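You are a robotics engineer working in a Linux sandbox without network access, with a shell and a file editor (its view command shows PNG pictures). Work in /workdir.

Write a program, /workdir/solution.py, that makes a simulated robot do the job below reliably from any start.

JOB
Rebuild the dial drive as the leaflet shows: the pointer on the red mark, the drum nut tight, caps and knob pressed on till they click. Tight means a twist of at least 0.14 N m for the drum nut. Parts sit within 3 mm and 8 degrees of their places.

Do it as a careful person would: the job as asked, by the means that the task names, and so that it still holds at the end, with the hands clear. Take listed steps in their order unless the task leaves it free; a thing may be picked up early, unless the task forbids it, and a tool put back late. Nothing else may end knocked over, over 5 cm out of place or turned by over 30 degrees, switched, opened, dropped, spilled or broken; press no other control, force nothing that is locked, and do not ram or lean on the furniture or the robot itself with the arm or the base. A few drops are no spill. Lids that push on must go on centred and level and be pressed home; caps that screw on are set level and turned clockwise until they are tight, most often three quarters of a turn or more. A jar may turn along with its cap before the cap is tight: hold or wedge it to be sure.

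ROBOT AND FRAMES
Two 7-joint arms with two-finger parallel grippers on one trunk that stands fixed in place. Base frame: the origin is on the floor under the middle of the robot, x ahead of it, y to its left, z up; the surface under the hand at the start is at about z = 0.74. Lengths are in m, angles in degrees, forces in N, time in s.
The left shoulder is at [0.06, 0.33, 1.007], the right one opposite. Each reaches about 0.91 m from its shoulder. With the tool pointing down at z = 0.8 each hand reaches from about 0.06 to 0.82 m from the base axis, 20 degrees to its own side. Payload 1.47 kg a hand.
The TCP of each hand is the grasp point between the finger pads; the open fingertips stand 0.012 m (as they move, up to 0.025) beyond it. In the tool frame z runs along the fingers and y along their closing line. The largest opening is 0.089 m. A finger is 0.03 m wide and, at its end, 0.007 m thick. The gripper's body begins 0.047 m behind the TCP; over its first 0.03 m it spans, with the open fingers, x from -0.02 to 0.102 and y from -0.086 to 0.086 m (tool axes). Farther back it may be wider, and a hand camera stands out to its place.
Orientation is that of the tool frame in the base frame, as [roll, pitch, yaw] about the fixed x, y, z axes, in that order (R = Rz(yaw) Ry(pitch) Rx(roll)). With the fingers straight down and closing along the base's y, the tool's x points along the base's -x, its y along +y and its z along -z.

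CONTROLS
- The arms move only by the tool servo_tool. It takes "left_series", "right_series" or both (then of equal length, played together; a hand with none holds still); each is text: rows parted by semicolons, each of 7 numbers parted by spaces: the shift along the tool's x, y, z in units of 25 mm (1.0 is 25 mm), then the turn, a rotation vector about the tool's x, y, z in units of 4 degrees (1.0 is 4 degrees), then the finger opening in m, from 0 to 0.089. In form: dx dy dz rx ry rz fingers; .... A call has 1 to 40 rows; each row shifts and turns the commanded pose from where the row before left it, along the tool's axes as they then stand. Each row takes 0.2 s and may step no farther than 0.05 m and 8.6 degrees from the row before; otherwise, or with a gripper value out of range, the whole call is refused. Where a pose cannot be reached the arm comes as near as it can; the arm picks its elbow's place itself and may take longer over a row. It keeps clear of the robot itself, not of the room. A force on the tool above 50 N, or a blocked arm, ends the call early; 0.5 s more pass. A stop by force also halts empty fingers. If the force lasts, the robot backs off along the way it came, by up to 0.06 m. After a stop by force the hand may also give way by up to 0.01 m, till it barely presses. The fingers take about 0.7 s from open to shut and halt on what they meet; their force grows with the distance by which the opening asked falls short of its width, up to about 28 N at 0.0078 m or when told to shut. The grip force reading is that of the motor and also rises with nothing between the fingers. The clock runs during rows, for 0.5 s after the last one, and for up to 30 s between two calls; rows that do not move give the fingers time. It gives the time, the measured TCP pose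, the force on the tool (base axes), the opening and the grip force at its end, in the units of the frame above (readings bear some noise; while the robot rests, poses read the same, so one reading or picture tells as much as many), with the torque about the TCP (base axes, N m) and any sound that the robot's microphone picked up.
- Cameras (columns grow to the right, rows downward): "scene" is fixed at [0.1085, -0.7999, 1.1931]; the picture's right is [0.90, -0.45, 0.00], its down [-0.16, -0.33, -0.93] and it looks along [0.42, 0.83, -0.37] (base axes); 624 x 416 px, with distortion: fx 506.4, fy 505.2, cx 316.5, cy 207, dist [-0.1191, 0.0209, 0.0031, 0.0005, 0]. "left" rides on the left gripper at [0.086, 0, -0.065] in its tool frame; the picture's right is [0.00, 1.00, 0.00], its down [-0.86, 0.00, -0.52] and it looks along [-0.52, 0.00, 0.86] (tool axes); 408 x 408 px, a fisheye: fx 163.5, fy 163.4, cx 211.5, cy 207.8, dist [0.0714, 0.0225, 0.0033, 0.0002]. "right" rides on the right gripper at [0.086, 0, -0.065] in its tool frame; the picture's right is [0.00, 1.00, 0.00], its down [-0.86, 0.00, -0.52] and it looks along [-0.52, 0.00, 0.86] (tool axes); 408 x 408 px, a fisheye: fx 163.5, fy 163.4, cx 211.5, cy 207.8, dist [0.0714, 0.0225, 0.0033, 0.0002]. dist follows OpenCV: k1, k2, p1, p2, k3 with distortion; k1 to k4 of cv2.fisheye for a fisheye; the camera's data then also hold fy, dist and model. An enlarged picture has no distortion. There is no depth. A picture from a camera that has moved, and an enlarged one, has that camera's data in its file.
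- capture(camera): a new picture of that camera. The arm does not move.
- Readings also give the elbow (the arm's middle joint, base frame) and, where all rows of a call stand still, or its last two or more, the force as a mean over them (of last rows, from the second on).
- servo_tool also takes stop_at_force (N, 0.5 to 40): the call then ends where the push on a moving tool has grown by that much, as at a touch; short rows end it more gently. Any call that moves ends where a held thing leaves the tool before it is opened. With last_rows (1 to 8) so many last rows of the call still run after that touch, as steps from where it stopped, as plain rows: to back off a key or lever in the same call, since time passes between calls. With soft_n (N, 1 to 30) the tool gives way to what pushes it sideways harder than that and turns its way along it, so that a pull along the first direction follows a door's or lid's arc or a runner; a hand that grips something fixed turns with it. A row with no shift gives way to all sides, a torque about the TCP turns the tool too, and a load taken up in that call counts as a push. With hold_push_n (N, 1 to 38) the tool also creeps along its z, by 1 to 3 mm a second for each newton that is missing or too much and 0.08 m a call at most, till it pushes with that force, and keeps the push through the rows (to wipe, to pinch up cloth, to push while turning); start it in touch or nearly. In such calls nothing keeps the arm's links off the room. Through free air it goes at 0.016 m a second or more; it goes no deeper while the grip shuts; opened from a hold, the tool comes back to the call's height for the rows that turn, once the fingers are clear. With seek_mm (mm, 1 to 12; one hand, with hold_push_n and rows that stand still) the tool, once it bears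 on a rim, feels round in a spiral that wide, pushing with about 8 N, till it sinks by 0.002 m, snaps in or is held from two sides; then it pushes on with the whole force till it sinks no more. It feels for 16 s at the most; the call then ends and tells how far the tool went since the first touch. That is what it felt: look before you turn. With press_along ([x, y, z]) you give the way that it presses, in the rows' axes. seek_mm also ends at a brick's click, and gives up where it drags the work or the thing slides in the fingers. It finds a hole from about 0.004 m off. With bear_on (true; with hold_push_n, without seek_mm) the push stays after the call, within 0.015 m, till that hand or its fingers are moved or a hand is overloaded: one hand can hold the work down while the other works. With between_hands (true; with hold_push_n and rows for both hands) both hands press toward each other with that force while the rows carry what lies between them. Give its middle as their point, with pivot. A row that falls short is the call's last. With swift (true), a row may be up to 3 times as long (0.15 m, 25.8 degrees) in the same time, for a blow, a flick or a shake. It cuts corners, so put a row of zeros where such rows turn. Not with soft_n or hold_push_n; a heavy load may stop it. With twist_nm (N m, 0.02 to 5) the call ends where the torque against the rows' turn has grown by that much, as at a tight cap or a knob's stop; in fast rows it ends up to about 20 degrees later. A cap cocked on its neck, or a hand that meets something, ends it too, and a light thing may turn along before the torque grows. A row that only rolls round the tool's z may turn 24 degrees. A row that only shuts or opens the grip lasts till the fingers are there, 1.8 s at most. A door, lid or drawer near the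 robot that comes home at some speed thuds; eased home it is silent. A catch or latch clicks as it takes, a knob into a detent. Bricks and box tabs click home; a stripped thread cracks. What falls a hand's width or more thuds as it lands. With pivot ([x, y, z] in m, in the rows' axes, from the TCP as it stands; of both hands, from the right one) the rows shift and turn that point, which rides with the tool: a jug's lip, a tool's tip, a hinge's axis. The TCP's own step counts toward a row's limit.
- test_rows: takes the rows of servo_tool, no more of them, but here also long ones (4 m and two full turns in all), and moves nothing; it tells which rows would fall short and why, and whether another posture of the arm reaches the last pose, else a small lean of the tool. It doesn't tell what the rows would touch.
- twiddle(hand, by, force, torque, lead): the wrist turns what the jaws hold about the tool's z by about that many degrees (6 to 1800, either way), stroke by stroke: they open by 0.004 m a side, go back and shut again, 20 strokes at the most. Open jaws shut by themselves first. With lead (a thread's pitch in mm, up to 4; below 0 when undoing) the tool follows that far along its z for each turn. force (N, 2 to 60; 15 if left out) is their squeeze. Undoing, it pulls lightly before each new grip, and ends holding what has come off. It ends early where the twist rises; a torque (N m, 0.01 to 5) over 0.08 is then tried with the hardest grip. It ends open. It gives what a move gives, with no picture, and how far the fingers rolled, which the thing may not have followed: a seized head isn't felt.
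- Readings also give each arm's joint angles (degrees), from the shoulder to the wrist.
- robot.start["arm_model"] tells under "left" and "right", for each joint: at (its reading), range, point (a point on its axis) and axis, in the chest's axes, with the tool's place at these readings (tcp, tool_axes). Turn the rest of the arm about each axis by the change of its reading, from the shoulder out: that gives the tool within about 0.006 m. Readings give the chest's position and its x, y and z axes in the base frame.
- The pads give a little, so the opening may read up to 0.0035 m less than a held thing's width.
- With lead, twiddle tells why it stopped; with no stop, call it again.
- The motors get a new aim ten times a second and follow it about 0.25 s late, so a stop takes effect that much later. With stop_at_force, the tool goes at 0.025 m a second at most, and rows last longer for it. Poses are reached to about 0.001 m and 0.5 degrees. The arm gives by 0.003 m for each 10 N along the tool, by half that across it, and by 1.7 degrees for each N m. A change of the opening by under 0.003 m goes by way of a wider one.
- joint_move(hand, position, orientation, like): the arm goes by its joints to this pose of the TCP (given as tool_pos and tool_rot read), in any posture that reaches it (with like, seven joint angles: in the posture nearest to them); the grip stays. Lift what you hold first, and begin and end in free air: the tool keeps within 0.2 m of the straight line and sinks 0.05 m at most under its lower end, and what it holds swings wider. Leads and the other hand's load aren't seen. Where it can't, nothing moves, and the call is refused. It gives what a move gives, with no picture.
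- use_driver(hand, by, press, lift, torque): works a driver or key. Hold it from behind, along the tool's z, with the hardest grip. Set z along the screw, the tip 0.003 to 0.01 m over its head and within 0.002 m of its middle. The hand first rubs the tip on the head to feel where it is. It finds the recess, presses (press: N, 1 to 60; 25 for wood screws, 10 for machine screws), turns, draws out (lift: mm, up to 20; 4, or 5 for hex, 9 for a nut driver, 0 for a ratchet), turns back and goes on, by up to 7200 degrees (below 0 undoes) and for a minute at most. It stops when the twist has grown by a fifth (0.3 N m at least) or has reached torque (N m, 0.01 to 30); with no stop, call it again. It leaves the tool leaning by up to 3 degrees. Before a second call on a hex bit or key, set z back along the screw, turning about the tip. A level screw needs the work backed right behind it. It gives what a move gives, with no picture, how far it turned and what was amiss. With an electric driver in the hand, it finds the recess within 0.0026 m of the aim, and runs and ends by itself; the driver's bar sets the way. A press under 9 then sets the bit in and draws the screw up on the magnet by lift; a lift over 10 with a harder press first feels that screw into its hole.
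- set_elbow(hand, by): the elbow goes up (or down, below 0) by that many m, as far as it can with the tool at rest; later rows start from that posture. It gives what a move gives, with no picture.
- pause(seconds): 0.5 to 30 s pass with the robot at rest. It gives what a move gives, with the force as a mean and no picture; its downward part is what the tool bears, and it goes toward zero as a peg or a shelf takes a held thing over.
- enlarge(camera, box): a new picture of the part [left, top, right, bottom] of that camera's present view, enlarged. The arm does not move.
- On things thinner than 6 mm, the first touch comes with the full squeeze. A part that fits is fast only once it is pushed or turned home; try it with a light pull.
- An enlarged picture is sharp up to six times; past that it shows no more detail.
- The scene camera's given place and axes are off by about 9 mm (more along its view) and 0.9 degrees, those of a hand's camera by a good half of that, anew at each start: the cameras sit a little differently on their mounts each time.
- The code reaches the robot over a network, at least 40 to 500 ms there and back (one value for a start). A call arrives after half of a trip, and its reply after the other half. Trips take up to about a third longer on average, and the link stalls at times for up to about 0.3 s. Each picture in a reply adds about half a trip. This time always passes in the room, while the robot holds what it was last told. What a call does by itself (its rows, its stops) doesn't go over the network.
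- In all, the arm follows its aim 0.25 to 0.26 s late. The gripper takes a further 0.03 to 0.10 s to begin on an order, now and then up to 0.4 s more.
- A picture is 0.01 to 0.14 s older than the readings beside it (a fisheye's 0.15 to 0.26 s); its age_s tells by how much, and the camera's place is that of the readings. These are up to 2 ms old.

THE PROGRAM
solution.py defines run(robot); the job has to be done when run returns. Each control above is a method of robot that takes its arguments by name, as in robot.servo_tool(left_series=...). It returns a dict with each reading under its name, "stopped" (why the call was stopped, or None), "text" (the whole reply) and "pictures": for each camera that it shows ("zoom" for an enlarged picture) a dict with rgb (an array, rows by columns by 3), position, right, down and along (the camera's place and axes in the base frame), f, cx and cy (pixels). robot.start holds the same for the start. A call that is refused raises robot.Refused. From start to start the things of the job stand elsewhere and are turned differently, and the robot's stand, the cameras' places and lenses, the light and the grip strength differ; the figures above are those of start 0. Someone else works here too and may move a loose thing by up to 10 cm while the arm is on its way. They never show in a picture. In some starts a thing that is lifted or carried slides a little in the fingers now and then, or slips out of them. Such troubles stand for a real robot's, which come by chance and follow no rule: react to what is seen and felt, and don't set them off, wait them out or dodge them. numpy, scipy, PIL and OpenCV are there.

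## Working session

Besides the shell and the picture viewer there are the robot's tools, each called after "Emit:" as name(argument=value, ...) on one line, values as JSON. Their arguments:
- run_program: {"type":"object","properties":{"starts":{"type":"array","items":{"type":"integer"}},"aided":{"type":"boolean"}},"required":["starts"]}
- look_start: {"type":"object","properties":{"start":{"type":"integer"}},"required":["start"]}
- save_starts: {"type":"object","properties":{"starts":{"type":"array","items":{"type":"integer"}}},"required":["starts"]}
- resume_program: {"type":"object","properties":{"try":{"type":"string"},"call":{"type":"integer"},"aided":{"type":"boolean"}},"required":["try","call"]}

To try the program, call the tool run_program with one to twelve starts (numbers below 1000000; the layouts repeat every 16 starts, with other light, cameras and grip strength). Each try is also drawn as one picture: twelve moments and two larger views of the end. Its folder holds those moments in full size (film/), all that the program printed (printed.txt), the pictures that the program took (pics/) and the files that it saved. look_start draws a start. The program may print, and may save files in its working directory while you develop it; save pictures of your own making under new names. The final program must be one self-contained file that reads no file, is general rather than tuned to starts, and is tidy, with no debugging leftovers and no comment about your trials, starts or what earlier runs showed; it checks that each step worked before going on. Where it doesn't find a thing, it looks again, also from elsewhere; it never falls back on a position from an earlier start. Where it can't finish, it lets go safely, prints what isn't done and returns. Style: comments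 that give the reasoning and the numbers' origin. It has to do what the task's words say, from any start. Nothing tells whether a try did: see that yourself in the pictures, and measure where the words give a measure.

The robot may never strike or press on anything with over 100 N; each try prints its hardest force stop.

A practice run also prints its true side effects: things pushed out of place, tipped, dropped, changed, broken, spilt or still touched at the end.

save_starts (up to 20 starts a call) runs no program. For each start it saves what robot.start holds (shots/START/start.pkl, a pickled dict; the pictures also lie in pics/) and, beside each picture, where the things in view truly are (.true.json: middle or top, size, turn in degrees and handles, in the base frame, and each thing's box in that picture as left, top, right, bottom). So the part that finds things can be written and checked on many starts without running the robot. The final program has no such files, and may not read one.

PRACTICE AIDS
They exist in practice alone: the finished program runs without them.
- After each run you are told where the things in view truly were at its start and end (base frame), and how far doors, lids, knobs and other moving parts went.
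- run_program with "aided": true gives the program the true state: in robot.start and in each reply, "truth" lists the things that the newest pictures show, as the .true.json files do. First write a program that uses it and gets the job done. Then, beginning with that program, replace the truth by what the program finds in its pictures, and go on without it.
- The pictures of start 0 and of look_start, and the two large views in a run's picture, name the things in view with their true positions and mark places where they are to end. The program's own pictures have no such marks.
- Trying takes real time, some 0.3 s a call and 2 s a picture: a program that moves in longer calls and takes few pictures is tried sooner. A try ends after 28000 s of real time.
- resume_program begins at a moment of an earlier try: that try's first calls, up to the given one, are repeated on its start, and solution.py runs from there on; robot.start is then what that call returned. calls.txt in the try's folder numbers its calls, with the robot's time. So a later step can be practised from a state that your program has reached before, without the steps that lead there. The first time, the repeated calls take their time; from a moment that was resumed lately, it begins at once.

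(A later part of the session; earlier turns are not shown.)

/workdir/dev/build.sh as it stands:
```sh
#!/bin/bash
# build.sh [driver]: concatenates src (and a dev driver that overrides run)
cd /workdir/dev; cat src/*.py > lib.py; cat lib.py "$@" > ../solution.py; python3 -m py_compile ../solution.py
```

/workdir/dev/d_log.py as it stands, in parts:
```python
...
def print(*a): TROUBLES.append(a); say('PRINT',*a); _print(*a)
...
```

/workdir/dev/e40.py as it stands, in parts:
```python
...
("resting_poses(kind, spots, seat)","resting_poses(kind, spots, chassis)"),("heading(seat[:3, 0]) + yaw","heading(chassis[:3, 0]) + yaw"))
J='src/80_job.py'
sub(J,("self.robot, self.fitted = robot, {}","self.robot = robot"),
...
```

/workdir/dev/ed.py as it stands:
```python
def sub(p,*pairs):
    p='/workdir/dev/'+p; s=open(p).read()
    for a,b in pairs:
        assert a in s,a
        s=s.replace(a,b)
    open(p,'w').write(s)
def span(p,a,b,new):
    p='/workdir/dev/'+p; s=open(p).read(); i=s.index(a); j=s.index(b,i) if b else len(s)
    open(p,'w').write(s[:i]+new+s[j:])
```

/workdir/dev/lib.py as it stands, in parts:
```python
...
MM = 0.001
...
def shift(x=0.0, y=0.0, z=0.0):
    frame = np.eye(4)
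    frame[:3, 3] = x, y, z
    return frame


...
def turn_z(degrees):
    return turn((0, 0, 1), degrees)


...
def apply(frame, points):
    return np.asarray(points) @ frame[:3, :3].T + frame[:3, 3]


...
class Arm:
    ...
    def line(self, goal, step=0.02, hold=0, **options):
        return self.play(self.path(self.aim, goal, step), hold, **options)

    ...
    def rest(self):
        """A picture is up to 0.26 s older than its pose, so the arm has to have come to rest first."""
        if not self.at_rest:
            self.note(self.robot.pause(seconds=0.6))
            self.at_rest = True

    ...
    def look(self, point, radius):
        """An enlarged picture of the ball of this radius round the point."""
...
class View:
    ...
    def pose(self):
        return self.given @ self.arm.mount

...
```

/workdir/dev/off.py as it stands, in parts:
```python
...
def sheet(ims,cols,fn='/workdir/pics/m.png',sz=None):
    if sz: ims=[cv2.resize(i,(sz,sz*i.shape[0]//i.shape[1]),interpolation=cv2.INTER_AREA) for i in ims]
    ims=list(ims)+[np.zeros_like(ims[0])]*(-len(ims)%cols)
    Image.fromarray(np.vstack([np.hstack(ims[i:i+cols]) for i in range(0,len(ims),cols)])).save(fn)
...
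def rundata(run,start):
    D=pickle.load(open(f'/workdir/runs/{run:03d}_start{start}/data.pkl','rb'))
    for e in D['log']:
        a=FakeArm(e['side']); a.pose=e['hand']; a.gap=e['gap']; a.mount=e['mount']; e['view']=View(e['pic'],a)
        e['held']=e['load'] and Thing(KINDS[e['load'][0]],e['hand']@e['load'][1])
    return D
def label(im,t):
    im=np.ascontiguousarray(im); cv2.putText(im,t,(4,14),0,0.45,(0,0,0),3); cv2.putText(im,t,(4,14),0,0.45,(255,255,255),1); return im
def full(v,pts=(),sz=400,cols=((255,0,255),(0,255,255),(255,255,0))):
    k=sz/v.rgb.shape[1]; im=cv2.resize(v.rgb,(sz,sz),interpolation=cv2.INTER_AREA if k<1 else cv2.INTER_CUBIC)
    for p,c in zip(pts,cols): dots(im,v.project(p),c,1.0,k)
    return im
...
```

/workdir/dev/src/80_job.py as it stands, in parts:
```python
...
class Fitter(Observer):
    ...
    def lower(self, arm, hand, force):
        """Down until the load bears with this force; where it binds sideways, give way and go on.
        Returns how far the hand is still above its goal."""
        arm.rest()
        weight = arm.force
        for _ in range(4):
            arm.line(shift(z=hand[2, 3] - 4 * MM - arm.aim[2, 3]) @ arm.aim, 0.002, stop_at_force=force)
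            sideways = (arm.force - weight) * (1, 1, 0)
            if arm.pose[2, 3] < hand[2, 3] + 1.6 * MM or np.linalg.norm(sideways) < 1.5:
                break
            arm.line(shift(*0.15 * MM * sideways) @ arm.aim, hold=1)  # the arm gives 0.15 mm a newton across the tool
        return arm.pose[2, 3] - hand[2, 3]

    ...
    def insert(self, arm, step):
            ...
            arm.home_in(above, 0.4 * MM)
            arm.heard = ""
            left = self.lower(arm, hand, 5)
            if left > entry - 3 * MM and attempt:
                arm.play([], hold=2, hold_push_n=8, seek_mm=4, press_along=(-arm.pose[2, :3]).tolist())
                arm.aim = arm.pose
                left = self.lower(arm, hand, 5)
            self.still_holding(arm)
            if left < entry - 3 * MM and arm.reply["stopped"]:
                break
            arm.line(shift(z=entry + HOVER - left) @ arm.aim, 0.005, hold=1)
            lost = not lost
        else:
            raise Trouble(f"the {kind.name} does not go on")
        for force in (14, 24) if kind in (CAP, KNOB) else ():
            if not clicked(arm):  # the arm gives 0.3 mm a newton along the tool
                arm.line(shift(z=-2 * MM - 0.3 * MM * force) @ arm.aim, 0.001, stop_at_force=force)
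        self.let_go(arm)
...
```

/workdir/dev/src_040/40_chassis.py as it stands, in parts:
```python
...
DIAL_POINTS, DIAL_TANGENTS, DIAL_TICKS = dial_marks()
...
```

Emit:
run_program(starts=[144,133], aided=true)

```text
start 144: the program ran to its end; ended at 476 s after 266 calls; force stops 0; side effects: dd keeper is still touched; picture: runs/044_start144/film.png
truly, at the start (base frame, m): dial drive chassis middle [0.68, -0.084, 0.781], turned -95.0 degrees; nylon pulley middle [0.622, 0.16, 0.755], turned -165.0 degrees; nylon pulley middle [0.592, 0.114, 0.755], turned 78.0 degrees; nylon pulley middle [0.442, 0.177, 0.744], turned 123.0 degrees; cord drum middle [0.431, -0.326, 0.761], turned 92.0 degrees; zinc flywheel middle [0.557, -0.259, 0.758], turned -84.0 degrees; orange pointer middle [0.498, 0.084, 0.759], turned 96.0 degrees; red axle cap middle [0.452, -0.074, 0.757], turned 106.0 degrees; red axle cap middle [0.459, -0.152, 0.757], turned 121.0 degrees; red axle cap middle [0.605, -0.356, 0.757], turned 109.0 degrees; drum nut middle [0.426, 0.018, 0.757], turned 176.0 degrees; black drive knob middle [0.545, -0.162, 0.761], turned -26.0 degrees; green job board middle [0.585, -0.115, 0.745], turned -90.0 degrees; blue t-shirt middle [0.622, 0.338, 0.788]; wash basket middle [0.6, 0.33, 0.765], turned -180.0 degrees
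truly, at the end (base frame, m): dial drive chassis middle [0.68, -0.084, 0.781], turned -95.0 degrees; nylon pulley middle [0.67, -0.091, 0.781], turned -111.0 degrees; nylon pulley middle [0.713, -0.199, 0.781], turned 22.0 degrees; nylon pulley middle [0.732, 0.024, 0.781], turned 55.0 degrees; cord drum middle [0.431, -0.326, 0.761], turned 92.0 degrees; zinc flywheel middle [0.557, -0.259, 0.758], turned -84.0 degrees; orange pointer middle [0.498, 0.084, 0.759], turned 96.0 degrees; red axle cap middle [0.452, -0.074, 0.757], turned 106.0 degrees; red axle cap middle [0.668, -0.093, 0.865], turned 120.0 degrees; red axle cap middle [0.713, -0.199, 0.792], turned 123.0 degrees; drum nut middle [0.426, 0.018, 0.757], turned 176.0 degrees; black drive knob middle [0.545, -0.162, 0.761], turned -26.0 degrees; green job board middle [0.585, -0.115, 0.745], turned -90.0 degrees; dial drive leaflet middle [0.889, -0.08, 0.873], turned -97.0 degrees; blue t-shirt middle [0.624, 0.345, 0.788]; wash basket middle [0.601, 0.339, 0.765], turned 178.0 degrees
cap: the cap slipped out of the fingers; looking again
EXC SystemExit('limit')

start 133: the program ran to its end; ended at 642 s after 377 calls; force stops 0; side effects: dd drum is still touched; picture: runs/044_start133/film.png
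truly, at the start (base frame, m): dial drive chassis middle [0.582, -0.059, 0.781], turned -89.0 degrees; nylon pulley middle [0.495, -0.037, 0.755], turned -11.0 degrees; nylon pulley middle [0.466, -0.123, 0.755], turned 29.0 degrees; nylon pulley middle [0.674, -0.034, 0.755], turned 78.0 degrees; cord drum middle [0.641, -0.272, 0.761], turned -69.0 degrees; zinc flywheel middle [0.399, -0.07, 0.758], turned 177.0 degrees; orange pointer middle [0.367, -0.289, 0.753], turned -165.0 degrees; red axle cap middle [0.687, 0.073, 0.757], turned 13.0 degrees; red axle cap middle [0.477, -0.276, 0.757], turned 82.0 degrees; red axle cap middle [0.651, 0.206, 0.757], turned 79.0 degrees; drum nut middle [0.479, 0.165, 0.757], turned -71.0 degrees; black drive knob middle [0.374, -0.147, 0.757], turned 77.0 degrees; green job board middle [0.546, -0.059, 0.745], turned -89.0 degrees; folded blue t-shirt middle [0.534, -0.514, 0.769], turned -89.0 degrees; folded blue t-shirt middle [0.551, -0.509, 0.749], turned -91.0 degrees
truly, at the end (base frame, m): dial drive chassis middle [0.583, -0.059, 0.781], turned -89.0 degrees; nylon pulley middle [0.573, -0.067, 0.781], turned -33.0 degrees; nylon pulley middle [0.627, -0.17, 0.781], turned -3.0 degrees; nylon pulley middle [0.624, 0.054, 0.781], turned 31.0 degrees; cord drum middle [0.584, -0.057, 0.872], turned -26.0 degrees; zinc flywheel middle [0.559, -0.131, 0.782], turned 162.0 degrees; orange pointer middle [0.615, -0.002, 0.782], turned -89.0 degrees; red axle cap middle [0.574, -0.067, 0.792], turned -11.0 degrees; red axle cap middle [0.627, -0.17, 0.792], turned 93.0 degrees; red axle cap middle [0.624, 0.054, 0.792], turned 43.0 degrees; drum nut middle [0.48, 0.165, 0.757], turned -71.0 degrees; black drive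 knob middle [0.374, -0.147, 0.757], turned 77.0 degrees; green job board middle [0.546, -0.059, 0.745], turned -89.0 degrees; dial drive leaflet middle [0.877, -0.079, 0.873], turned -76.0 degrees; blue t-shirt middle [0.573, 0.388, 0.788]
EXC SystemExit('limit')
```

```bash
cd /workdir && grep -v "play" runs/044_start144/log.txt | tail -42 | cut -c1-220; tail -8 runs/044_start144/calls.txt; ls runs/044_start144/film | tail -5; ls runs/044_start144/pics | tail -4
```

```text
 455.5 do (cap [112  43] 15) -> None [array([  26,   49,  -22,   73,   18,   61, -143])]
 455.5     plan <cap [ 458.9 -151.6  757.3] t0F> [669.8 -90.3 786.3] -> (Plan 1.2r w13 a0 h0 r49 x-0 True) 
 461.7       recognise 1 (0.8265 <cap [ 458.9 -151.4  757.3] t0F>)
 473.6     grasp Plan 1.2r w13 a0 h0 r49 x-0 <cap [ 458.9 -151.4  757.3] t0F> -> None 
 473.6   pick <cap [ 458.9 -151.6  757.3] t0F> [669.8 -90.3 786.3] -> (r True) 
 476.3   insert RAISED Trouble('the cap slipped out of the fingers')
 476.3 PRINT cap: the cap slipped out of the fingers; looking again
 476.3 EXC Traceback (most recent call last):
  File "solution.py", line 2135, in wrapped
    try: body(Spy(robot))
         ~~~~^^^^^^^^^^^^
  File "solution.py", line 2048, in run
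    fitter.rebuild()
    ~~~~~~~~~~~~~~^^
  File "solution.py", line 2023, in rebuild
    self.do(step)
    ~~~~~~~^^^^^^
  File "solution.py", line 2094, in g
    try: r=f(s,*a,**k)
           ~^^^^^^^^^^
  File "solution.py", line 1986, in do
    self.free_hands()
    ~~~~~~~~~~~~~~~^^
  File "solution.py", line 2094, in g
    try: r=f(s,*a,**k)
           ~^^^^^^^^^^
  File "solution.py", line 1977, in free_hands
    arm.fingers(max(arm.gap + SPARE, arm.gap_asked))
    ~~~~~~~~~~~^^^^^^^^^^^^^^^^^^^^^^^^^^^^^^^^^^^^^
  File "solution.py", line 302, in fingers
    ~~~~~~~~~^^^^^^^^^^^^
  File "solution.py", line 2146, in pl
    r=_pl(a,fr,hold,**o)
    self.note(self.robot.servo_tool(**{self.side + "_series": text}, **options))
              ~~~~~~~~~~~~~~~~~~~~~^^^^^^^^^^^^^^^^^^^^^^^^^^^^^^^^^^^^^^^^^^^^
  File "solution.py", line 2071, in g
    if CLOCK[0]>LIMIT or len(TROUBLES)>MAXT: raise SystemExit('limit')
                                             ^^^^^^^^^^^^^^^^^^^^^^^^^
SystemExit: limit

 476.3 PRINT EXC SystemExit('limit')
 476.3 END cpu 51 rss 303
259 464.3 s servo_tool
260 466.0 s servo_tool
261 467.2 s servo_tool
262 468.8 s servo_tool
263 470.0 s servo_tool
264 471.4 s servo_tool
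265 473.6 s servo_tool
266 476.3 s servo_tool
07_209s.png
08_264s.png
09_334s.png
10_393s.png
11_476s.png
294_zoom.json
294_zoom.png
298_zoom.json
298_zoom.png
```

View /workdir/runs/044_start144/film.png

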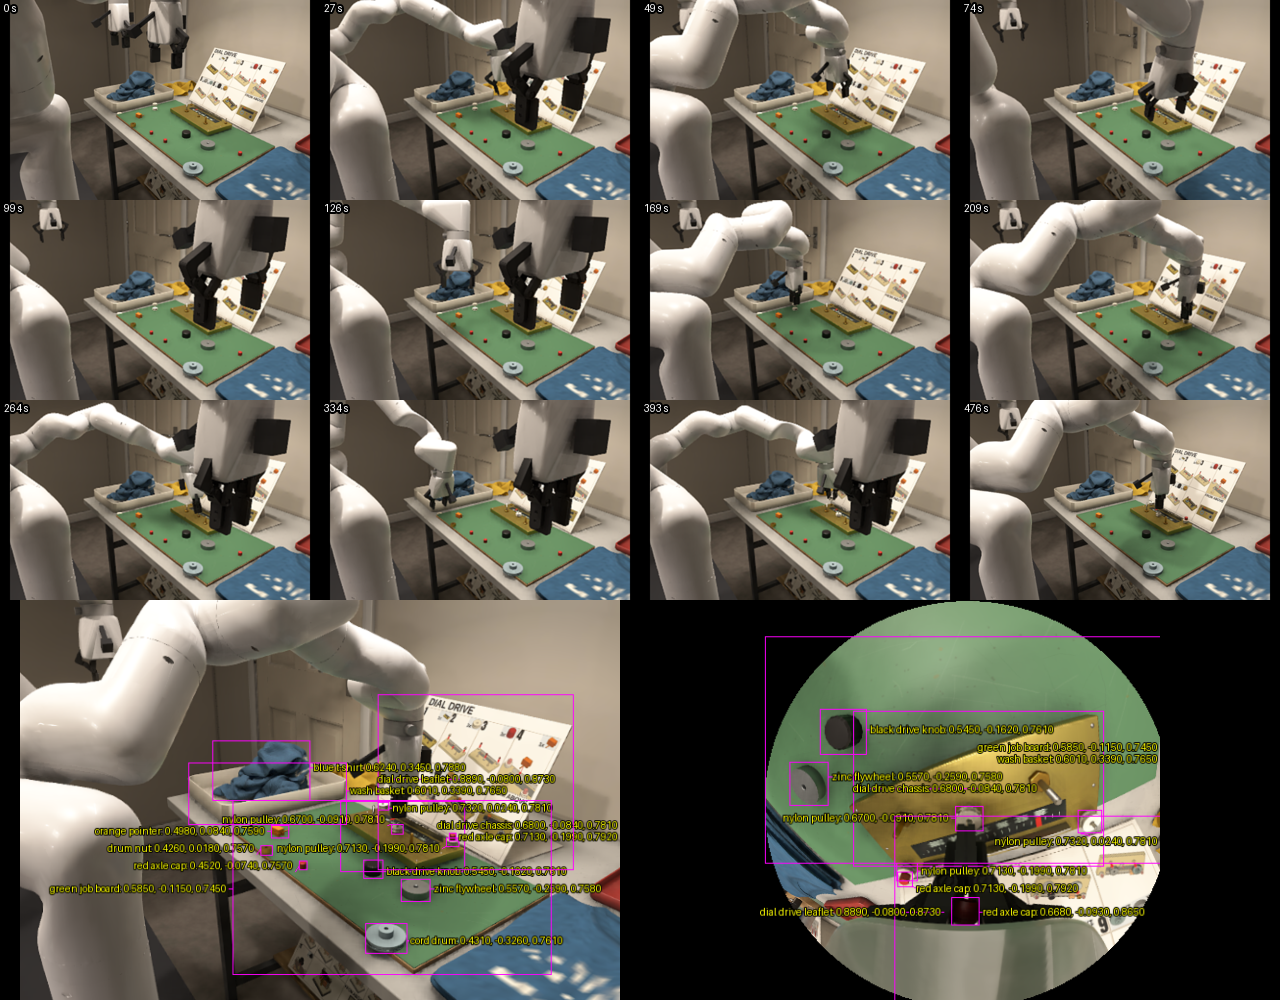

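```bash
cd /workdir && sed -n 290,335p runs/041_start144/calls.txt | tr '\n' ';'; cat > dev/d_peek.py <<'EOF'

np.set_printoptions(precision=2,suppress=True,linewidth=200)
def tr(r):
    T=r.get('truth') or []
    c=[t for t in T if 'chassis' in t['name']]; p=[t for t in T if 'pointer' in t['name']]
    if c and p:
        c,p=c[0],p[0]; return ((np.array(p['centre'])-c['centre'])@turn_z(c['yaw'])[:3,:3]*1000).round(1),p['tilt'],p['yaw'],c['yaw']
def run(robot):
    arms=[Arm(robot,s) for s in('left','right')]
    a=min(arms,key=lambda a:a.pose[2,3]); a.gap_asked=0
    def show(tag):
        f=a.force; t=a.reply[a.side+'_torque']; st=a.reply.get('stopped')
        r=robot.capture(camera=a.side)
        print(tag,a.side,(a.pose[:3,3]*1000).round(1),f,t,bool(st),tr(r))
    print(a.joints,a.reply[a.side+'_tool_rot'])
    show('start')
    z=a.pose[2,3]
    a.line(shift(z=-.0165)@a.aim,0.002,stop_at_force=5); show('lower'); print(a.reply['stopped'])
    a.rest(); show('rest')
    a.look(apply(a.pose,(0,0,.02)),.04)
    a.line(shift(z=z-.0165-a.aim[2,3])@a.aim,0.002,stop_at_force=5); show('lower again')
    a.look(apply(a.pose,(0,0,.02)),.04)
EOF
dev/build.sh d_peek.py
```

```text
290 524.8 s servo_tool;291 526.2 s pause;292 526.5 s enlarge;293 526.9 s enlarge;294 530.0 s servo_tool;295 531.4 s servo_tool;296 532.6 s servo_tool;297 533.9 s servo_tool;298 535.1 s servo_tool;299 536.3 s servo_tool;300 537.5 s servo_tool;301 538.9 s pause;302 541.5 s servo_tool;303 543.5 s servo_tool;304 545.4 s servo_tool;305 546.8 s pause;306 547.1 s enlarge;307 549.2 s servo_tool;308 550.6 s pause;309 550.9 s enlarge;310 551.4 s enlarge;311 554.3 s servo_tool;312 555.7 s servo_tool;313 556.9 s servo_tool;314 558.3 s pause;315 560.9 s servo_tool;316 562.9 s servo_tool;317 564.6 s servo_tool;318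 566.0 s pause;319 566.3 s enlarge;320 566.8 s enlarge;321 569.8 s servo_tool;322 571.2 s servo_tool;323 572.4 s servo_tool;324 573.6 s servo_tool;325 574.8 s servo_tool;326 576.0 s servo_tool;327 577.2 s servo_tool;328 578.6 s pause;329 581.0 s servo_tool;330 583.1 s servo_tool;331 585.1 s servo_tool;332 586.5 s pause;333 586.8 s enlarge;334 589.1 s servo_tool;335 590.5 s pause;
```

Emit:
resume_program(try="041_start144", call=301, aided=true)

```text
start 144: the program crashed; ended at 544 s after 5 calls; force stops 0; side effects: dd pointer is still touched; picture: runs/045_start144/film.png
truly, at the start (base frame, m): dial drive chassis middle [0.68, -0.084, 0.781], turned -95.0 degrees; nylon pulley middle [0.622, 0.16, 0.755], turned -165.0 degrees; nylon pulley middle [0.592, 0.114, 0.755], turned 78.0 degrees; nylon pulley middle [0.442, 0.177, 0.744], turned 123.0 degrees; cord drum middle [0.431, -0.326, 0.761], turned 92.0 degrees; zinc flywheel middle [0.557, -0.259, 0.758], turned -84.0 degrees; orange pointer middle [0.498, 0.084, 0.759], turned 96.0 degrees; red axle cap middle [0.452, -0.074, 0.757], turned 106.0 degrees; red axle cap middle [0.459, -0.152, 0.757], turned 121.0 degrees; red axle cap middle [0.605, -0.356, 0.757], turned 109.0 degrees; drum nut middle [0.426, 0.018, 0.757], turned 176.0 degrees; black drive knob middle [0.545, -0.162, 0.761], turned -26.0 degrees; green job board middle [0.585, -0.115, 0.745], turned -90.0 degrees; blue t-shirt middle [0.622, 0.338, 0.788]; wash basket middle [0.6, 0.33, 0.765], turned -180.0 degrees
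truly, at the end (base frame, m): dial drive chassis middle [0.68, -0.084, 0.781], turned -95.0 degrees; nylon pulley middle [0.67, -0.091, 0.781], turned -111.0 degrees; nylon pulley middle [0.713, -0.199, 0.781], turned 22.0 degrees; nylon pulley middle [0.733, 0.024, 0.781], turned 51.0 degrees; cord drum middle [0.431, -0.326, 0.761], turned 92.0 degrees; zinc flywheel middle [0.557, -0.259, 0.758], turned -84.0 degrees; orange pointer middle [0.718, -0.031, 0.783], turned -95.0 degrees; red axle cap middle [0.733, 0.024, 0.792], turned 109.0 degrees; red axle cap middle [0.671, -0.091, 0.792], turned 128.0 degrees; red axle cap middle [0.713, -0.199, 0.792], turned 124.0 degrees; drum nut middle [0.426, 0.018, 0.757], turned 176.0 degrees; black drive knob middle [0.545, -0.162, 0.761], turned -26.0 degrees; dial drive leaflet middle [0.889, -0.08, 0.873], turned -97.0 degrees; green job board middle [0.585, -0.115, 0.745], turned -90.0 degrees; yellow duster middle [0.884, 0.294, 0.758]; blue t-shirt middle [0.625, 0.346, 0.788]
[19.2, 57.0, 19.5, 62.0, -30.9, 49.3, -139.6] [-179.9, 17.8, 174.9]
start left [718.6 -29.9 822.5] [-1.1  0.7 -0.2] [0.0, 0.03, -0.01] False (array([-57.1,  33.1,  14. ]), 2, -95.0, -95.0)
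lower left [719.1 -31.  809.5] [1.  0.2 3.7] [0.07, -0.07, 0.0] False (array([-56.1,  33.2,   2. ]), 1, -95.0, -95.0)
None
rest left [719.1 -31.1 809.5] [1.3 0.1 3.4] [-0.01, -0.11, 0.02] False (array([-56.1,  33.2,   2. ]), 1, -95.0, -95.0)
Traceback (most recent call last):
  File "solution.py", line 2074, in run
    a.look(apply(a.pose,(0,0,.02)),.04)
    ~~~~~~^^^^^^^^^^^^^^^^^^^^^^^^^^^^^
  File "solution.py", line 328, in look
    lens = self.robot.start["pictures"][self.side]
           ~~~~~~~~~~~~~~~~~~~~~~~~~~~~^^^^^^^^^^^
KeyError: 'left'
```

```bash
cd /workdir && python3 - <<'EOF'
import glob,re,collections
import numpy as np
R=collections.defaultdict(list)
for f in sorted(glob.glob('runs/0[234]*/log.txt')):
    if int(f[5:8])<24: continue
    pend=[];prev=''
    for l in open(f):
        if 'play' in l: continue
        m=re.search(r'lower [lr] .*-> (\S+)',l)
        if m: pend.append((float(m[1])*1000,'STOP' in prev))
        m=re.search(r' insert [lr] \((\w+)',l)
        if m and pend: R[m[1]].append(pend[-1][0]); R['fail '+m[1]]+=[(round(a,1),b) for a,b in pend[:-1]]
        if 'insert RAISED' in l: R['raised']+=[(round(a,1),b) for a,b in pend]
        if re.search(r' (insert|set_down|press|drag|pick) ',l): pend=[]
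        prev=l
for k,v in R.items():
    if k.startswith(('fail','raised')): print(k,v)
    else: print(k,len(v),np.percentile(v,[0,5,50,95,100]).round(1))
EOF
grep -n "class Post" -A12 dev/src/40_chassis.py
```

```text
pulley 76 [-1.8 -1.4 -0.7 -0.1  5.4]
fail pulley [(-1.3, False), (14.9, True), (-1.2, False), (-1.5, False), (-1.6, False), (-1.3, False), (-1.1, True), (-1.2, False), (-0.9, False), (-0.8, False), (15.5, True), (-0.6, False), (-1.2, False), (-1.4, False), (15.7, True), (-1.4, False), (-0.7, False), (-0.2, False), (-0.3, False), (-1.3, False), (-1.1, False), (14.1, True), (-1.6, False), (-1.4, False), (-0.7, False), (14.6, True), (13.2, True), (-0.4, False)]
cap 73 [-0.   0.8  1.2  1.8  8.7]
fail cap [(5.7, True), (1.1, False)]
pointer 33 [-1.5 -0.3  0.4  1.5  3.9]
fail pointer [(-0.3, False), (0.1, False), (-0.2, False), (-0.3, False), (-0.9, False), (-2.0, False)]
flywheel 21 [-1.4 -0.9 -0.3  3.4 10.4]
fail flywheel [(-0.5, False)]
drum 24 [-1.3 -1.2 -0.3  0.3  8.7]
fail drum [(-0.7, True), (-0.6, False), (-0.6, False), (-0.4, False), (-0.9, False), (31.2, True)]
knob 19 [-0.5 -0.3  0.2  2.   7.8]
fail knob [(10.5, True), (10.7, True), (8.2, True), (9.6, True), (8.8, True)]
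nut 18 [3.9 4.7 5.7 6.1 6.2]
fail nut [(12.2, True)]
raised []
14:class Post:
15-    def __init__(self, x, y, collar, seat, radius, top):
16-        """In mm: place, corner radius and height of the hexagonal collar, radius and height of the pin."""
17-        self.foot, self.top = np.array([x, y, 0]) * MM, top * MM
18-        self.piece = Turned([(collar, 0), (collar, seat), (radius, seat), (radius, top)], at=(x, y))
19-
20-
21-AXLES = [Post(x, y, 5.7, 6, 2, 22) for x, y in ((-112, 43), (8, -9), (112, 43))]
22-DRUM_SHAFT = Post(-62, -19, 10.2, 6, 3, 40)
23-DRIVE_SHAFT = Post(72, -25, 9.2, 4, 3, 29)
24-RAIL = Block((-88, 41.5, 0), (88, 44.5, 12))
25-FITTINGS = Shape(RAIL, *(post.piece for post in AXLES + [DRUM_SHAFT, DRIVE_SHAFT]))
26-
```

```bash
cd /workdir/dev && python3 - <<'EOF'
from ed import *
sub('src/80_job.py',
('''        weight = arm.force
        for _ in range(4):
            arm.line(shift(z=hand[2, 3] - 4 * MM - arm.aim[2, 3]) @ arm.aim, 0.002, stop_at_force=force)
''','''        weight, bottom = arm.force, hand[2, 3] - 1.5 * MM * force  # stretched far out, the arm yields 1 mm a newton
        for _ in range(4):
            arm.line(shift(z=bottom - arm.aim[2, 3]) @ arm.aim, 0.002, stop_at_force=force)
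'''),
('''            if left < entry - 3 * MM and arm.reply["stopped"]:
''','''            if -4 * MM < left < entry - 3 * MM:  # any deeper, and it has gone down beside its post
'''))
EOF
awk 'length>120' src/*.py; ./build.sh d_log.py && echo ok
```

```text
ok
```

Emit:
run_program(starts=[176,145,146,147,148,155])

```text
start 176: the program ran to its end; ended at 1280 s after 623 calls; force stops 0; side effects: none; picture: runs/046_start176/film.png
truly, at the start (base frame, m): dial drive chassis middle [0.68, -0.084, 0.781], turned -95.0 degrees; nylon pulley middle [0.622, 0.16, 0.755], turned -165.0 degrees; nylon pulley middle [0.592, 0.114, 0.755], turned 78.0 degrees; nylon pulley middle [0.442, 0.177, 0.744], turned 123.0 degrees; cord drum middle [0.431, -0.326, 0.761], turned 92.0 degrees; zinc flywheel middle [0.557, -0.259, 0.758], turned -84.0 degrees; orange pointer middle [0.498, 0.084, 0.759], turned 96.0 degrees; red axle cap middle [0.452, -0.074, 0.757], turned 106.0 degrees; red axle cap middle [0.459, -0.152, 0.757], turned 121.0 degrees; red axle cap middle [0.605, -0.356, 0.757], turned 109.0 degrees; drum nut middle [0.426, 0.018, 0.757], turned 176.0 degrees; black drive knob middle [0.545, -0.162, 0.761], turned -26.0 degrees; blue t-shirt middle [0.622, 0.338, 0.788]; wash basket middle [0.6, 0.33, 0.765], turned -180.0 degrees; green job board middle [0.585, -0.115, 0.745], turned -90.0 degrees
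truly, at the end (base frame, m): dial drive chassis middle [0.68, -0.084, 0.781], turned -95.0 degrees; nylon pulley middle [0.67, -0.091, 0.781], turned -111.0 degrees; nylon pulley middle [0.713, -0.199, 0.781], turned 23.0 degrees; nylon pulley middle [0.732, 0.024, 0.781], turned -25.0 degrees; cord drum middle [0.666, -0.02, 0.787], turned 115.0 degrees; zinc flywheel middle [0.649, -0.153, 0.782], turned -82.0 degrees; orange pointer middle [0.718, -0.031, 0.782], turned -95.0 degrees; red axle cap middle [0.67, -0.091, 0.792], turned 98.0 degrees; red axle cap middle [0.713, -0.199, 0.792], turned 115.0 degrees; red axle cap middle [0.732, 0.024, 0.792], turned 79.0 degrees; drum nut middle [0.666, -0.02, 0.803], turned 136.0 degrees; black drive knob middle [0.649, -0.153, 0.799], turned -34.0 degrees; green job board middle [0.585, -0.115, 0.745], turned -90.0 degrees; blue t-shirt middle [0.625, 0.345, 0.788]; wash basket middle [0.601, 0.34, 0.765], turned 178.0 degrees
cap: the right arm was halted (stopped in row 8 (right hand): the held thing left the tool; the commanded pose is now the measured one); looking again

start 145: the program ran to its end; ended at 839 s after 480 calls; force stops 0; side effects: none; picture: runs/046_start145/film.png
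truly, at the start (base frame, m): dial drive chassis middle [0.555, -0.007, 0.781], turned 103.0 degrees; nylon pulley middle [0.355, 0.158, 0.744], turned -61.0 degrees; nylon pulley middle [0.422, 0.139, 0.755], turned -34.0 degrees; nylon pulley middle [0.34, -0.025, 0.744], turned -77.0 degrees; cord drum middle [0.578, -0.208, 0.761], turned -109.0 degrees; zinc flywheel middle [0.702, -0.099, 0.757], turned 76.0 degrees; orange pointer middle [0.387, -0.181, 0.759], turned -138.0 degrees; red axle cap middle [0.402, -0.037, 0.757], turned 123.0 degrees; red axle cap middle [0.407, 0.216, 0.757], turned -3.0 degrees; red axle cap middle [0.354, -0.127, 0.746], turned -58.0 degrees; drum nut middle [0.44, -0.17, 0.757], turned 103.0 degrees; black drive knob middle [0.347, 0.074, 0.75], turned 65.0 degrees; green job board middle [0.535, -0.015, 0.745], turned -90.0 degrees; folded blue t-shirt middle [0.534, -0.464, 0.769], turned -89.0 degrees; folded blue t-shirt middle [0.551, -0.459, 0.749], turned -91.0 degrees; blue t-shirt middle [0.572, 0.438, 0.788]
truly, at the end (base frame, m): dial drive chassis middle [0.555, -0.006, 0.781], turned 103.0 degrees; nylon pulley middle [0.488, 0.093, 0.781], turned 25.0 degrees; nylon pulley middle [0.562, 0.003, 0.781], turned -55.0 degrees; nylon pulley middle [0.538, -0.125, 0.781], turned -119.0 degrees; cord drum middle [0.587, -0.062, 0.787], turned -98.0 degrees; zinc flywheel middle [0.563, 0.069, 0.782], turned 78.0 degrees; orange pointer middle [0.535, -0.068, 0.782], turned 103.0 degrees; red axle cap middle [0.562, 0.003, 0.792], turned 114.0 degrees; red axle cap middle [0.488, 0.093, 0.792], turned -6.0 degrees; red axle cap middle [0.538, -0.125, 0.792], turned -88.0 degrees; drum nut middle [0.587,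 -0.063, 0.803], turned 100.0 degrees; black drive knob middle [0.563, 0.069, 0.799], turned 90.0 degrees; green job board middle [0.535, -0.015, 0.745], turned -90.0 degrees; blue t-shirt middle [0.572, 0.438, 0.788]; wash basket middle [0.55, 0.43, 0.765], turned -180.0 degrees; folded blue t-shirt middle [0.534, -0.464, 0.769], turned -89.0 degrees

start 146: the program ran to its end; ended at 909 s after 509 calls; force stops 0; side effects: none; picture: runs/046_start146/film.png
truly, at the start (base frame, m): dial drive chassis middle [0.521, 0.035, 0.781], turned -90.0 degrees; nylon pulley middle [0.447, 0.269, 0.755], turned 65.0 degrees; nylon pulley middle [0.635, 0.18, 0.755], turned -136.0 degrees; nylon pulley middle [0.419, 0.006, 0.755], turned -91.0 degrees; cord drum middle [0.59, -0.171, 0.761], turned -112.0 degrees; zinc flywheel middle [0.378, 0.116, 0.758], turned -1.0 degrees; orange pointer middle [0.302, -0.11, 0.757], turned -47.0 degrees; red axle cap middle [0.611, -0.047, 0.757], turned -107.0 degrees; red axle cap middle [0.288, 0.142, 0.746], turned -60.0 degrees; red axle cap middle [0.565, 0.264, 0.757], turned -108.0 degrees; drum nut middle [0.368, 0.053, 0.757], turned 38.0 degrees; black drive knob middle [0.496, -0.185, 0.761], turned -88.0 degrees; blue t-shirt middle [0.522, 0.488, 0.788]; green job board middle [0.485, 0.035, 0.745], turned -90.0 degrees; wash basket middle [0.5, 0.48, 0.765], turned -180.0 degrees; folded blue t-shirt middle [0.484, -0.414, 0.769], turned -89.0 degrees
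truly, at the end (base frame, m): dial drive chassis middle [0.519, 0.035, 0.781], turned -89.0 degrees; nylon pulley middle [0.559, 0.148, 0.781], turned 87.0 degrees; nylon pulley middle [0.51, 0.027, 0.781], turned -147.0 degrees; nylon pulley middle [0.564, -0.076, 0.781], turned -145.0 degrees; cord drum middle [0.498, 0.097, 0.787], turned -88.0 degrees; zinc flywheel middle [0.495, -0.038, 0.782], turned -2.0 degrees; orange pointer middle [0.551, 0.092, 0.782], turned -89.0 degrees; red axle cap middle [0.564, -0.076, 0.792], turned -99.0 degrees; red axle cap middle [0.51, 0.027, 0.792], turned -47.0 degrees; red axle cap middle [0.559, 0.148, 0.792], turned -117.0 degrees; drum nut middle [0.498, 0.097, 0.803], turned 1.0 degrees; black drive knob middle [0.495, -0.037, 0.799], turned -80.0 degrees; green job board middle [0.485, 0.035, 0.745], turned -90.0 degrees; folded blue t-shirt middle [0.484, -0.414, 0.769], turned -89.0 degrees; folded blue t-shirt middle [0.501, -0.409, 0.749], turned -91.0 degrees; blue t-shirt middle [0.522, 0.488, 0.788]

start 147: the program ran to its end; ended at 934 s after 478 calls; force stops 0; side effects: none; picture: runs/046_start147/film.png
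truly, at the start (base frame, m): dial drive chassis middle [0.678, -0.016, 0.781], turned 75.0 degrees; nylon pulley middle [0.556, -0.022, 0.755], turned 56.0 degrees; nylon pulley middle [0.624, 0.246, 0.755], turned -37.0 degrees; nylon pulley middle [0.435, 0.188, 0.755], turned -173.0 degrees; cord drum middle [0.722, -0.217, 0.761], turned 108.0 degrees; zinc flywheel middle [0.426, -0.202, 0.758], turned 9.0 degrees; orange pointer middle [0.494, -0.24, 0.759], turned 110.0 degrees; red axle cap middle [0.508, 0.228, 0.757], turned 168.0 degrees; red axle cap middle [0.441, 0.234, 0.757], turned 38.0 degrees; red axle cap middle [0.477, -0.171, 0.757], turned -114.0 degrees; drum nut middle [0.576, -0.221, 0.757], turned 18.0 degrees; black drive knob middle [0.409, -0.09, 0.756], turned 50.0 degrees; green job board middle [0.585, -0.015, 0.745], turned -90.0 degrees; folded blue t-shirt middle [0.584, -0.464, 0.769], turned -89.0 degrees; folded blue t-shirt middle [0.601, -0.459, 0.749], turned -91.0 degrees; blue t-shirt middle [0.622, 0.438, 0.788]
truly, at the end (base frame, m): dial drive chassis middle [0.678, -0.017, 0.781], turned 75.0 degrees; nylon pulley middle [0.607, -0.114, 0.781], turned 2.0 degrees; nylon pulley middle [0.665, 0.102, 0.781], turned -36.0 degrees; nylon pulley middle [0.688, -0.012, 0.781], turned -177.0 degrees; cord drum middle [0.68, -0.082, 0.787], turned 122.0 degrees; zinc flywheel middle [0.72, 0.046, 0.782], turned -77.0 degrees; orange pointer middle [0.631, -0.063, 0.782], turned 75.0 degrees; red axle cap middle [0.688, -0.011, 0.792], turned 150.0 degrees; red axle cap middle [0.665, 0.102, 0.792], turned 27.0 degrees; red axle cap middle [0.607, -0.114, 0.792], turned -94.0 degrees; drum nut middle [0.68, -0.082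, 0.803], turned 9.0 degrees; black drive knob middle [0.72, 0.046, 0.799], turned -171.0 degrees; green job board middle [0.585, -0.015, 0.745], turned -90.0 degrees; blue t-shirt middle [0.622, 0.438, 0.788]; folded blue t-shirt middle [0.584, -0.464, 0.769], turned -89.0 degrees; wash basket middle [0.6, 0.43, 0.765], turned -180.0 degrees

start 148: the program ran to its end; ended at 535 s after 411 calls; force stops 0; side effects: none; picture: runs/046_start148/film.png
truly, at the start (base frame, m): dial drive chassis middle [0.671, -0.115, 0.781], turned -90.0 degrees; nylon pulley middle [0.473, -0.091, 0.755], turned -62.0 degrees; nylon pulley middle [0.572, -0.168, 0.755], turned -6.0 degrees; nylon pulley middle [0.58, -0.059, 0.755], turned 106.0 degrees; cord drum middle [0.793, -0.178, 0.761], turned -166.0 degrees; zinc flywheel middle [0.676, -0.346, 0.758], turned -16.0 degrees; orange pointer middle [0.609, -0.292, 0.759], turned 23.0 degrees; red axle cap middle [0.512, 0.129, 0.757], turned 68.0 degrees; red axle cap middle [0.731, 0.096, 0.757], turned 31.0 degrees; red axle cap middle [0.667, 0.14, 0.757], turned -140.0 degrees; drum nut middle [0.439, 0.063, 0.746], turned -121.0 degrees; black drive knob middle [0.552, -0.354, 0.761], turned 32.0 degrees; green job board middle [0.635, -0.115, 0.745], turned -90.0 degrees; blue t-shirt middle [0.672, 0.338, 0.788]; folded blue t-shirt middle [0.634, -0.564, 0.769], turned -89.0 degrees; wash basket middle [0.65, 0.33, 0.765], turned -180.0 degrees
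truly, at the end (base frame, m): dial drive chassis middle [0.671, -0.115, 0.781], turned -90.0 degrees; nylon pulley middle [0.662, -0.123, 0.781], turned -73.0 degrees; nylon pulley middle [0.714, -0.227, 0.781], turned -48.0 degrees; nylon pulley middle [0.69, -0.027, 0.775], turned -33.0 degrees; cord drum middle [0.793, -0.178, 0.761], turned -166.0 degrees; zinc flywheel middle [0.676, -0.346, 0.758], turned -16.0 degrees; orange pointer middle [0.609, -0.292, 0.759], turned 23.0 degrees; red axle cap middle [0.512, 0.129, 0.757], turned 68.0 degrees; red axle cap middle [0.731, 0.096, 0.757], turned 31.0 degrees; red axle cap middle [0.667, 0.14, 0.757], turned -140.0 degrees; drum nut middle [0.439, 0.063, 0.746], turned -121.0 degrees; black drive knob middle [0.552, -0.354, 0.761], turned 32.0 degrees; green job board middle [0.635, -0.115, 0.745], turned -90.0 degrees; dial drive leaflet middle [0.984, -0.091, 0.873], turned -96.0 degrees
pulley: the right arm was halted (stopped in row 19 (right hand): the held thing left the tool; the commanded pose is now the measured one); looking again
pulley: the chassis is not where it was, and cannot be found; looking again
pulley: the chassis is not where it was, and cannot be found; looking again
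pulley: the chassis is not where it was, and cannot be found; looking again
pulley: the chassis is not where it was, and cannot be found; looking again
pulley: the chassis is not where it was, and cannot be found; looking again
pulley: the chassis is not where it was, and cannot be found; looking again
pulley: the chassis is not where it was, and cannot be found; looking again
pulley: the chassis is not where it was, and cannot be found; looking again
pulley: the chassis is not where it was, and cannot be found; looking again
pulley: the chassis is not where it was, and cannot be found; looking again
pulley: the chassis is not where it was, and cannot be found; looking again
pulley: the chassis is not where it was, and cannot be found; looking again
EXC SystemExit('limit')

start 155: the program ran to its end; ended at 918 s after 552 calls; force stops 0; side effects: none; picture: runs/046_start155/film.png
truly, at the start (base frame, m): dial drive chassis middle [0.671, 0.035, 0.781], turned -90.0 degrees; nylon pulley middle [0.601, 0.248, 0.755], turned -101.0 degrees; nylon pulley middle [0.78, 0.203, 0.755], turned -163.0 degrees; nylon pulley middle [0.525, 0.269, 0.755], turned 110.0 degrees; cord drum middle [0.72, -0.171, 0.761], turned -54.0 degrees; zinc flywheel middle [0.473, -0.169, 0.758], turned -85.0 degrees; orange pointer middle [0.61, -0.168, 0.759], turned 112.0 degrees; red axle cap middle [0.707, 0.198, 0.757], turned 0.0 degrees; red axle cap middle [0.499, 0.056, 0.757], turned -164.0 degrees; red axle cap middle [0.751, 0.239, 0.757], turned 172.0 degrees; drum nut middle [0.504, 0.184, 0.757], turned 70.0 degrees; black drive knob middle [0.544, -0.07, 0.761], turned -172.0 degrees; green job board middle [0.635, 0.035, 0.745], turned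 -90.0 degrees; folded blue t-shirt middle [0.634, -0.414, 0.769], turned -89.0 degrees
truly, at the end (base frame, m): dial drive chassis middle [0.671, 0.036, 0.781], turned -90.0 degrees; nylon pulley middle [0.662, 0.028, 0.781], turned -123.0 degrees; nylon pulley middle [0.714, -0.076, 0.781], turned -167.0 degrees; nylon pulley middle [0.714, 0.147, 0.781], turned 130.0 degrees; cord drum middle [0.651, 0.098, 0.787], turned -18.0 degrees; zinc flywheel middle [0.646, -0.036, 0.782], turned -73.0 degrees; orange pointer middle [0.704, 0.091, 0.782], turned -90.0 degrees; red axle cap middle [0.662, 0.028, 0.792], turned -51.0 degrees; red axle cap middle [0.714, -0.076, 0.792], turned -160.0 degrees; red axle cap middle [0.714, 0.148, 0.792], turned 175.0 degrees; drum nut middle [0.652, 0.098, 0.803], turned 57.0 degrees; black drive knob middle [0.646, -0.036, 0.799], turned -167.0 degrees; green job board middle [0.635, 0.035, 0.745], turned -90.0 degrees; folded blue t-shirt middle [0.634, -0.414, 0.769], turned -89.0 degrees; folded blue t-shirt middle [0.651, -0.409, 0.749], turned -91.0 degrees
nut: the nut is not where it was; looking again
```

```bash
cd /workdir && cat dev/src/40_chassis.py; cd dev && python3 - <<'EOF'
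from off import *
D=rundata(46,148)
L=[e for e in D['log'] if e['tag']=='locate_chassis'][:6]
ims=[label(full(e['view'],[apply(e['chassis'],DIAL_POINTS)] if 'DIAL_POINTS' in globals() else [],500),'%.0f %s'%(e['t'],e['side'])) for e in L]
sheet(ims,3,'/tmp/m.png')
EOF
```

```text
# ---------------------------------------------------------------- the chassis
# Its frame lies in the middle of the plate's top: x runs along the dial toward the high numbers, y toward
# the rail.  All sizes are measured, by triangulation in close pictures.

TABLE_Z = 0.74  # a first guess only; the calibration measures the real height
BOARD_THICK, PLATE_THICK = 0.011, 0.020
BOARD_HALF = np.array([0.165, 0.28])
PLATE_HALF = np.array([0.130, 0.061])
DIAL_HALF_LENGTH, DIAL_Y = 0.088, (0.011, 0.035)
DIAL_MIDDLE = np.array([0.0, 0.023, 0.0])
RAIL_Y, RAIL_HEIGHT = 0.043, 0.012


class Post:
    def __init__(self, x, y, collar, seat, radius, top):
        """In mm: place, corner radius and height of the hexagonal collar, radius and height of the pin."""
        self.foot, self.top = np.array([x, y, 0]) * MM, top * MM
        self.piece = Turned([(collar, 0), (collar, seat), (radius, seat), (radius, top)], at=(x, y))


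AXLES = [Post(x, y, 5.7, 6, 2, 22) for x, y in ((-112, 43), (8, -9), (112, 43))]
DRUM_SHAFT = Post(-62, -19, 10.2, 6, 3, 40)
DRIVE_SHAFT = Post(72, -25, 9.2, 4, 3, 29)
RAIL = Block((-88, 41.5, 0), (88, 44.5, 12))
FITTINGS = Shape(RAIL, *(post.piece for post in AXLES + [DRUM_SHAFT, DRIVE_SHAFT]))


def dial_marks():
    """Points and tangents of the black dial's border (clockwise) and of its white ticks (every 8 mm),
    and which of them are ticks."""
    half, (near, far) = DIAL_HALF_LENGTH, DIAL_Y
    marks = []
    for x in np.linspace(-0.97, 0.97, 44) * half:
        marks += [(x, far, 1, 0, 0), (x, near, -1, 0, 0)]
    for y in np.linspace(near + 2 * MM, far - 2 * MM, 10):
        marks += [(-half, y, 0, 1, 0), (half, y, 0, -1, 0)]
    marks += [(x * MM, y * MM, 0, 1, 1) for x in range(-80, 81, 8) for y in (25.5, 28.2)]
    marks = np.array(marks)
    zero = np.zeros(len(marks))
    return np.c_[marks[:, :2], zero], np.c_[marks[:, 2:4], zero], marks[:, 4] > 0


DIAL_POINTS, DIAL_TANGENTS, DIAL_TICKS = dial_marks()
DIAL_ENDS = abs(DIAL_POINTS[:, 0]) == DIAL_HALF_LENGTH


def dial_marks_in_sight(view, chassis, things):
    """Which of the dial's marks are in the picture and not behind the hand, the fittings or these things."""
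    points = apply(chassis, DIAL_POINTS)
    return view.sees(points, things) & ~FITTINGS.hides(DIAL_POINTS, apply(inv(chassis), view.eye))


def match_dial(view, chassis, wanted, reach, pose):
    """Find the wanted marks within `reach` pixels of where a camera at this pose would have them.
    Returns the numbers of the marks found, their pixels and their normals."""
    pixels, normals = view.across(apply(chassis, DIAL_POINTS), DIAL_TANGENTS @ chassis[:3, :3].T, pose)
    tones, steps = view.profiles(pixels, normals, reach)
    light = tones[..., :2].mean(-1)
    border = light[:, 5:-1] - light[:, 1:-5]  # the brass outside is lighter than the dial
    tick = light[:, 3:-3] - np.maximum(light[:, :-6], light[:, 6:])
    offset, strength = peaks(np.where(DIAL_TICKS[:, None], tick, border), steps)
    good = np.flatnonzero(wanted & (strength > 0.08) & view.holds(pixels))
    return good, (pixels + normals * offset[:, None])[good], normals[good]


def dial_misfit(view, chassis, match, pose=None):
    marks, pixels, normals = match
    return ((view.project(apply(chassis, DIAL_POINTS[marks]), pose) - pixels) * normals).sum(1)


def dial_picture(x, y):
    """How the middle of the chassis looks from above at these places, as darkness and redness."""
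    dial = (abs(x) < DIAL_HALF_LENGTH) & (y > DIAL_Y[0]) & (y < DIAL_Y[1])
    rail = (abs(x) < DIAL_HALF_LENGTH) & (abs(y - RAIL_Y) < 3 * MM)
    plate = (abs(x) < PLATE_HALF[0]) & (abs(y) < PLATE_HALF[1])
    return np.dstack([plate & ~dial & ~rail, dial]).astype(np.float32)


def search_dial(view, middle, span, yaws, cell):
    """Try the chassis at these yaws within `span` of the middle, on the picture redrawn as from above.
    Returns the best correlation and its frame."""
    half = PLATE_HALF + 0.01
    model = dial_picture(*np.meshgrid(np.arange(-half[0], half[0], cell), np.arange(-half[1], half[1], cell)))
    model -= model.mean((0, 1))
    grid = np.dstack(np.meshgrid(np.arange(-half[0] - span, half[0] + span, cell),
                                 np.arange(-half[1] - span, half[1] + span, cell), [0.0]))
    red, green, blue = np.moveaxis(view.tone, -1, 0)
    brass = np.clip(np.minimum(3 * (red - green) + 0.6, 3 * (green - blue) - 0.9), 0, 1)
    brass = np.maximum(brass, view.rgb[..., :2].min(-1) > 245)  # glare bleaches the brass
    light = (red + green) / 2
    dark = np.clip(2 * (cv2.morphologyEx(light, cv2.MORPH_CLOSE, np.ones((61, 61))) - light), 0, 1) * (1 - brass)
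    looks = np.dstack([brass, dark]).astype(np.float32)
    best = (-1.0, None)
    for yaw in yaws:
        frame = shift(*middle) @ turn_z(yaw)
        points = apply(frame, grid)
        pixels = view.project(points)
        above = view.sample(looks, pixels)
        above[~view.holds(pixels, 0)] = 0.3
        score = cv2.matchTemplate(above, model, cv2.TM_CCORR) / (model ** 2).sum()
        row, column = np.unravel_index(score.argmax(), score.shape)
        if score[row, column] > best[0]:
            best = (float(score[row, column]), frame @ shift(column * cell - span, row * cell - span))
    return best


def lock_on_dial(view, chassis, things=(), rough=True):
    """Fit the camera's pose to the dial, from a guess good to 2 mm or, if rough, 4 mm.  Returns the marks that
    agree, or None."""
    six = np.zeros(6)
    stiffness = np.repeat([30.0, 15.0], 3)  # holds what a partly seen dial leaves open
    pixel = np.linalg.norm(view.eye - chassis[:3, 3]) / view.f
    in_sight = dial_marks_in_sight(view, chassis, things)
    # A far search would take one tick for the next, so it goes by the border alone.
    passes = [(round(4 * MM / pixel), in_sight & ~DIAL_TICKS)] * rough
    for reach, wanted in passes + [(round(2.5 * MM / pixel), in_sight), (3, in_sight), (2, in_sight)]:
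        match = match_dial(view, chassis, wanted, reach, view.pose @ nudge(six))
        if len(match[0]) < 25:
            return None

        def misfit(six):
            return np.r_[dial_misfit(view, chassis, match, view.pose @ nudge(six)), stiffness * six]

        six = least_squares(misfit, six, loss="cauchy", f_scale=reach / 5, x_scale=MM, max_nfev=12).x
    good = abs(misfit(six)[:-6]) < 0.6
    found = np.isin(np.arange(len(in_sight)), match[0][good])
    # The long borders would fit anywhere along the dial; only the ticks and the ends prove the place.
    for marks, least in [(DIAL_TICKS, 8), (in_sight, 25)] + [(DIAL_ENDS, 5)] * rough:
        if (found & marks).sum() < max(least, 0.65 * (in_sight & marks).sum()):
            return None
    return tuple(item[good] for item in match)


def find_dial(view, guess, span, things=(), rises=(0,)):
    """The dial in a close picture: a rough frame of the chassis and the marks, or None.  It is tried at each
    of the `rises` (mm) above the guess."""
    yaws = heading(guess[:3, 0]) + np.arange(-6, 6.1, 1.5)
    tries = [search_dial(view, guess[:3, 3] + rise * MM * UP, span, yaws, 1.5 * MM) for rise in rises]
    for _, frame in sorted(tries, key=lambda item: -item[0]):
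        match = lock_on_dial(view, frame, things)
        if match:
            return frame, match
    return None


def place_chassis(view, chassis, match):
    """The chassis slid and turned on the board to suit the marks that a calibrated camera found."""
    def moved(x):
        return chassis @ nudge(np.r_[x[:2], 0, 0, 0, x[2]])

    return moved(least_squares(lambda x: dial_misfit(view, moved(x), match), np.zeros(3), loss="soft_l1", x_scale=MM).x)


def find_red_mark(view, chassis):
    """Where along the dial the red mark lies, or None.  The mark is 6 mm wide."""
    along = np.arange(-DIAL_HALF_LENGTH, DIAL_HALF_LENGTH, 0.25 * MM)
    points = apply(chassis, np.c_[along, 0 * along + 0.027, 0 * along])
    tone = view.sample(view.tone, view.project(points))
    redness = np.convolve((tone[:, 0] - tone[:, 1]) * view.sees(points), np.hanning(33) / 16, "same")
    return along[redness.argmax()] if redness.max() > 0.5 else None


def calibrate(chassis, sightings):
    """Solve for the chassis and the cameras' mounts together, from (view, match) pairs.  The pictures differ
    in roll and lean, which tells a camera's error from the chassis's place."""
    arms = list({view.arm.side: view.arm for view, _ in sightings}.values())

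    def unpack(x):
        return chassis @ nudge(np.r_[x[:3], 0, 0, x[3]]), dict(zip(arms, map(nudge, x[4:].reshape(-1, 6))))

    def misfit(x):
        frame, mounts = unpack(x)
        # A view's marks share its pose error, so each view counts alike however many it has.
        rows = [dial_misfit(view, frame, match, view.given @ mounts[view.arm]) * 10 / math.sqrt(len(match[0]))
                for view, match in sightings]
        # The mounts are off by about 5 mm and 0.5 degrees, as the robot's description says.
        return np.concatenate(rows + [x[4:] / np.tile(np.repeat([5 * MM, 0.009], 3), len(arms))])

    start = np.concatenate([np.zeros(4)] + [np.r_[arm.mount[:3, 3], rotvec(arm.mount)] for arm in arms])
    frame, mounts = unpack(least_squares(misfit, start, loss="soft_l1", x_scale=MM).x)
    for arm, mount in mounts.items():
        arm.mount = mount
    return frame
```

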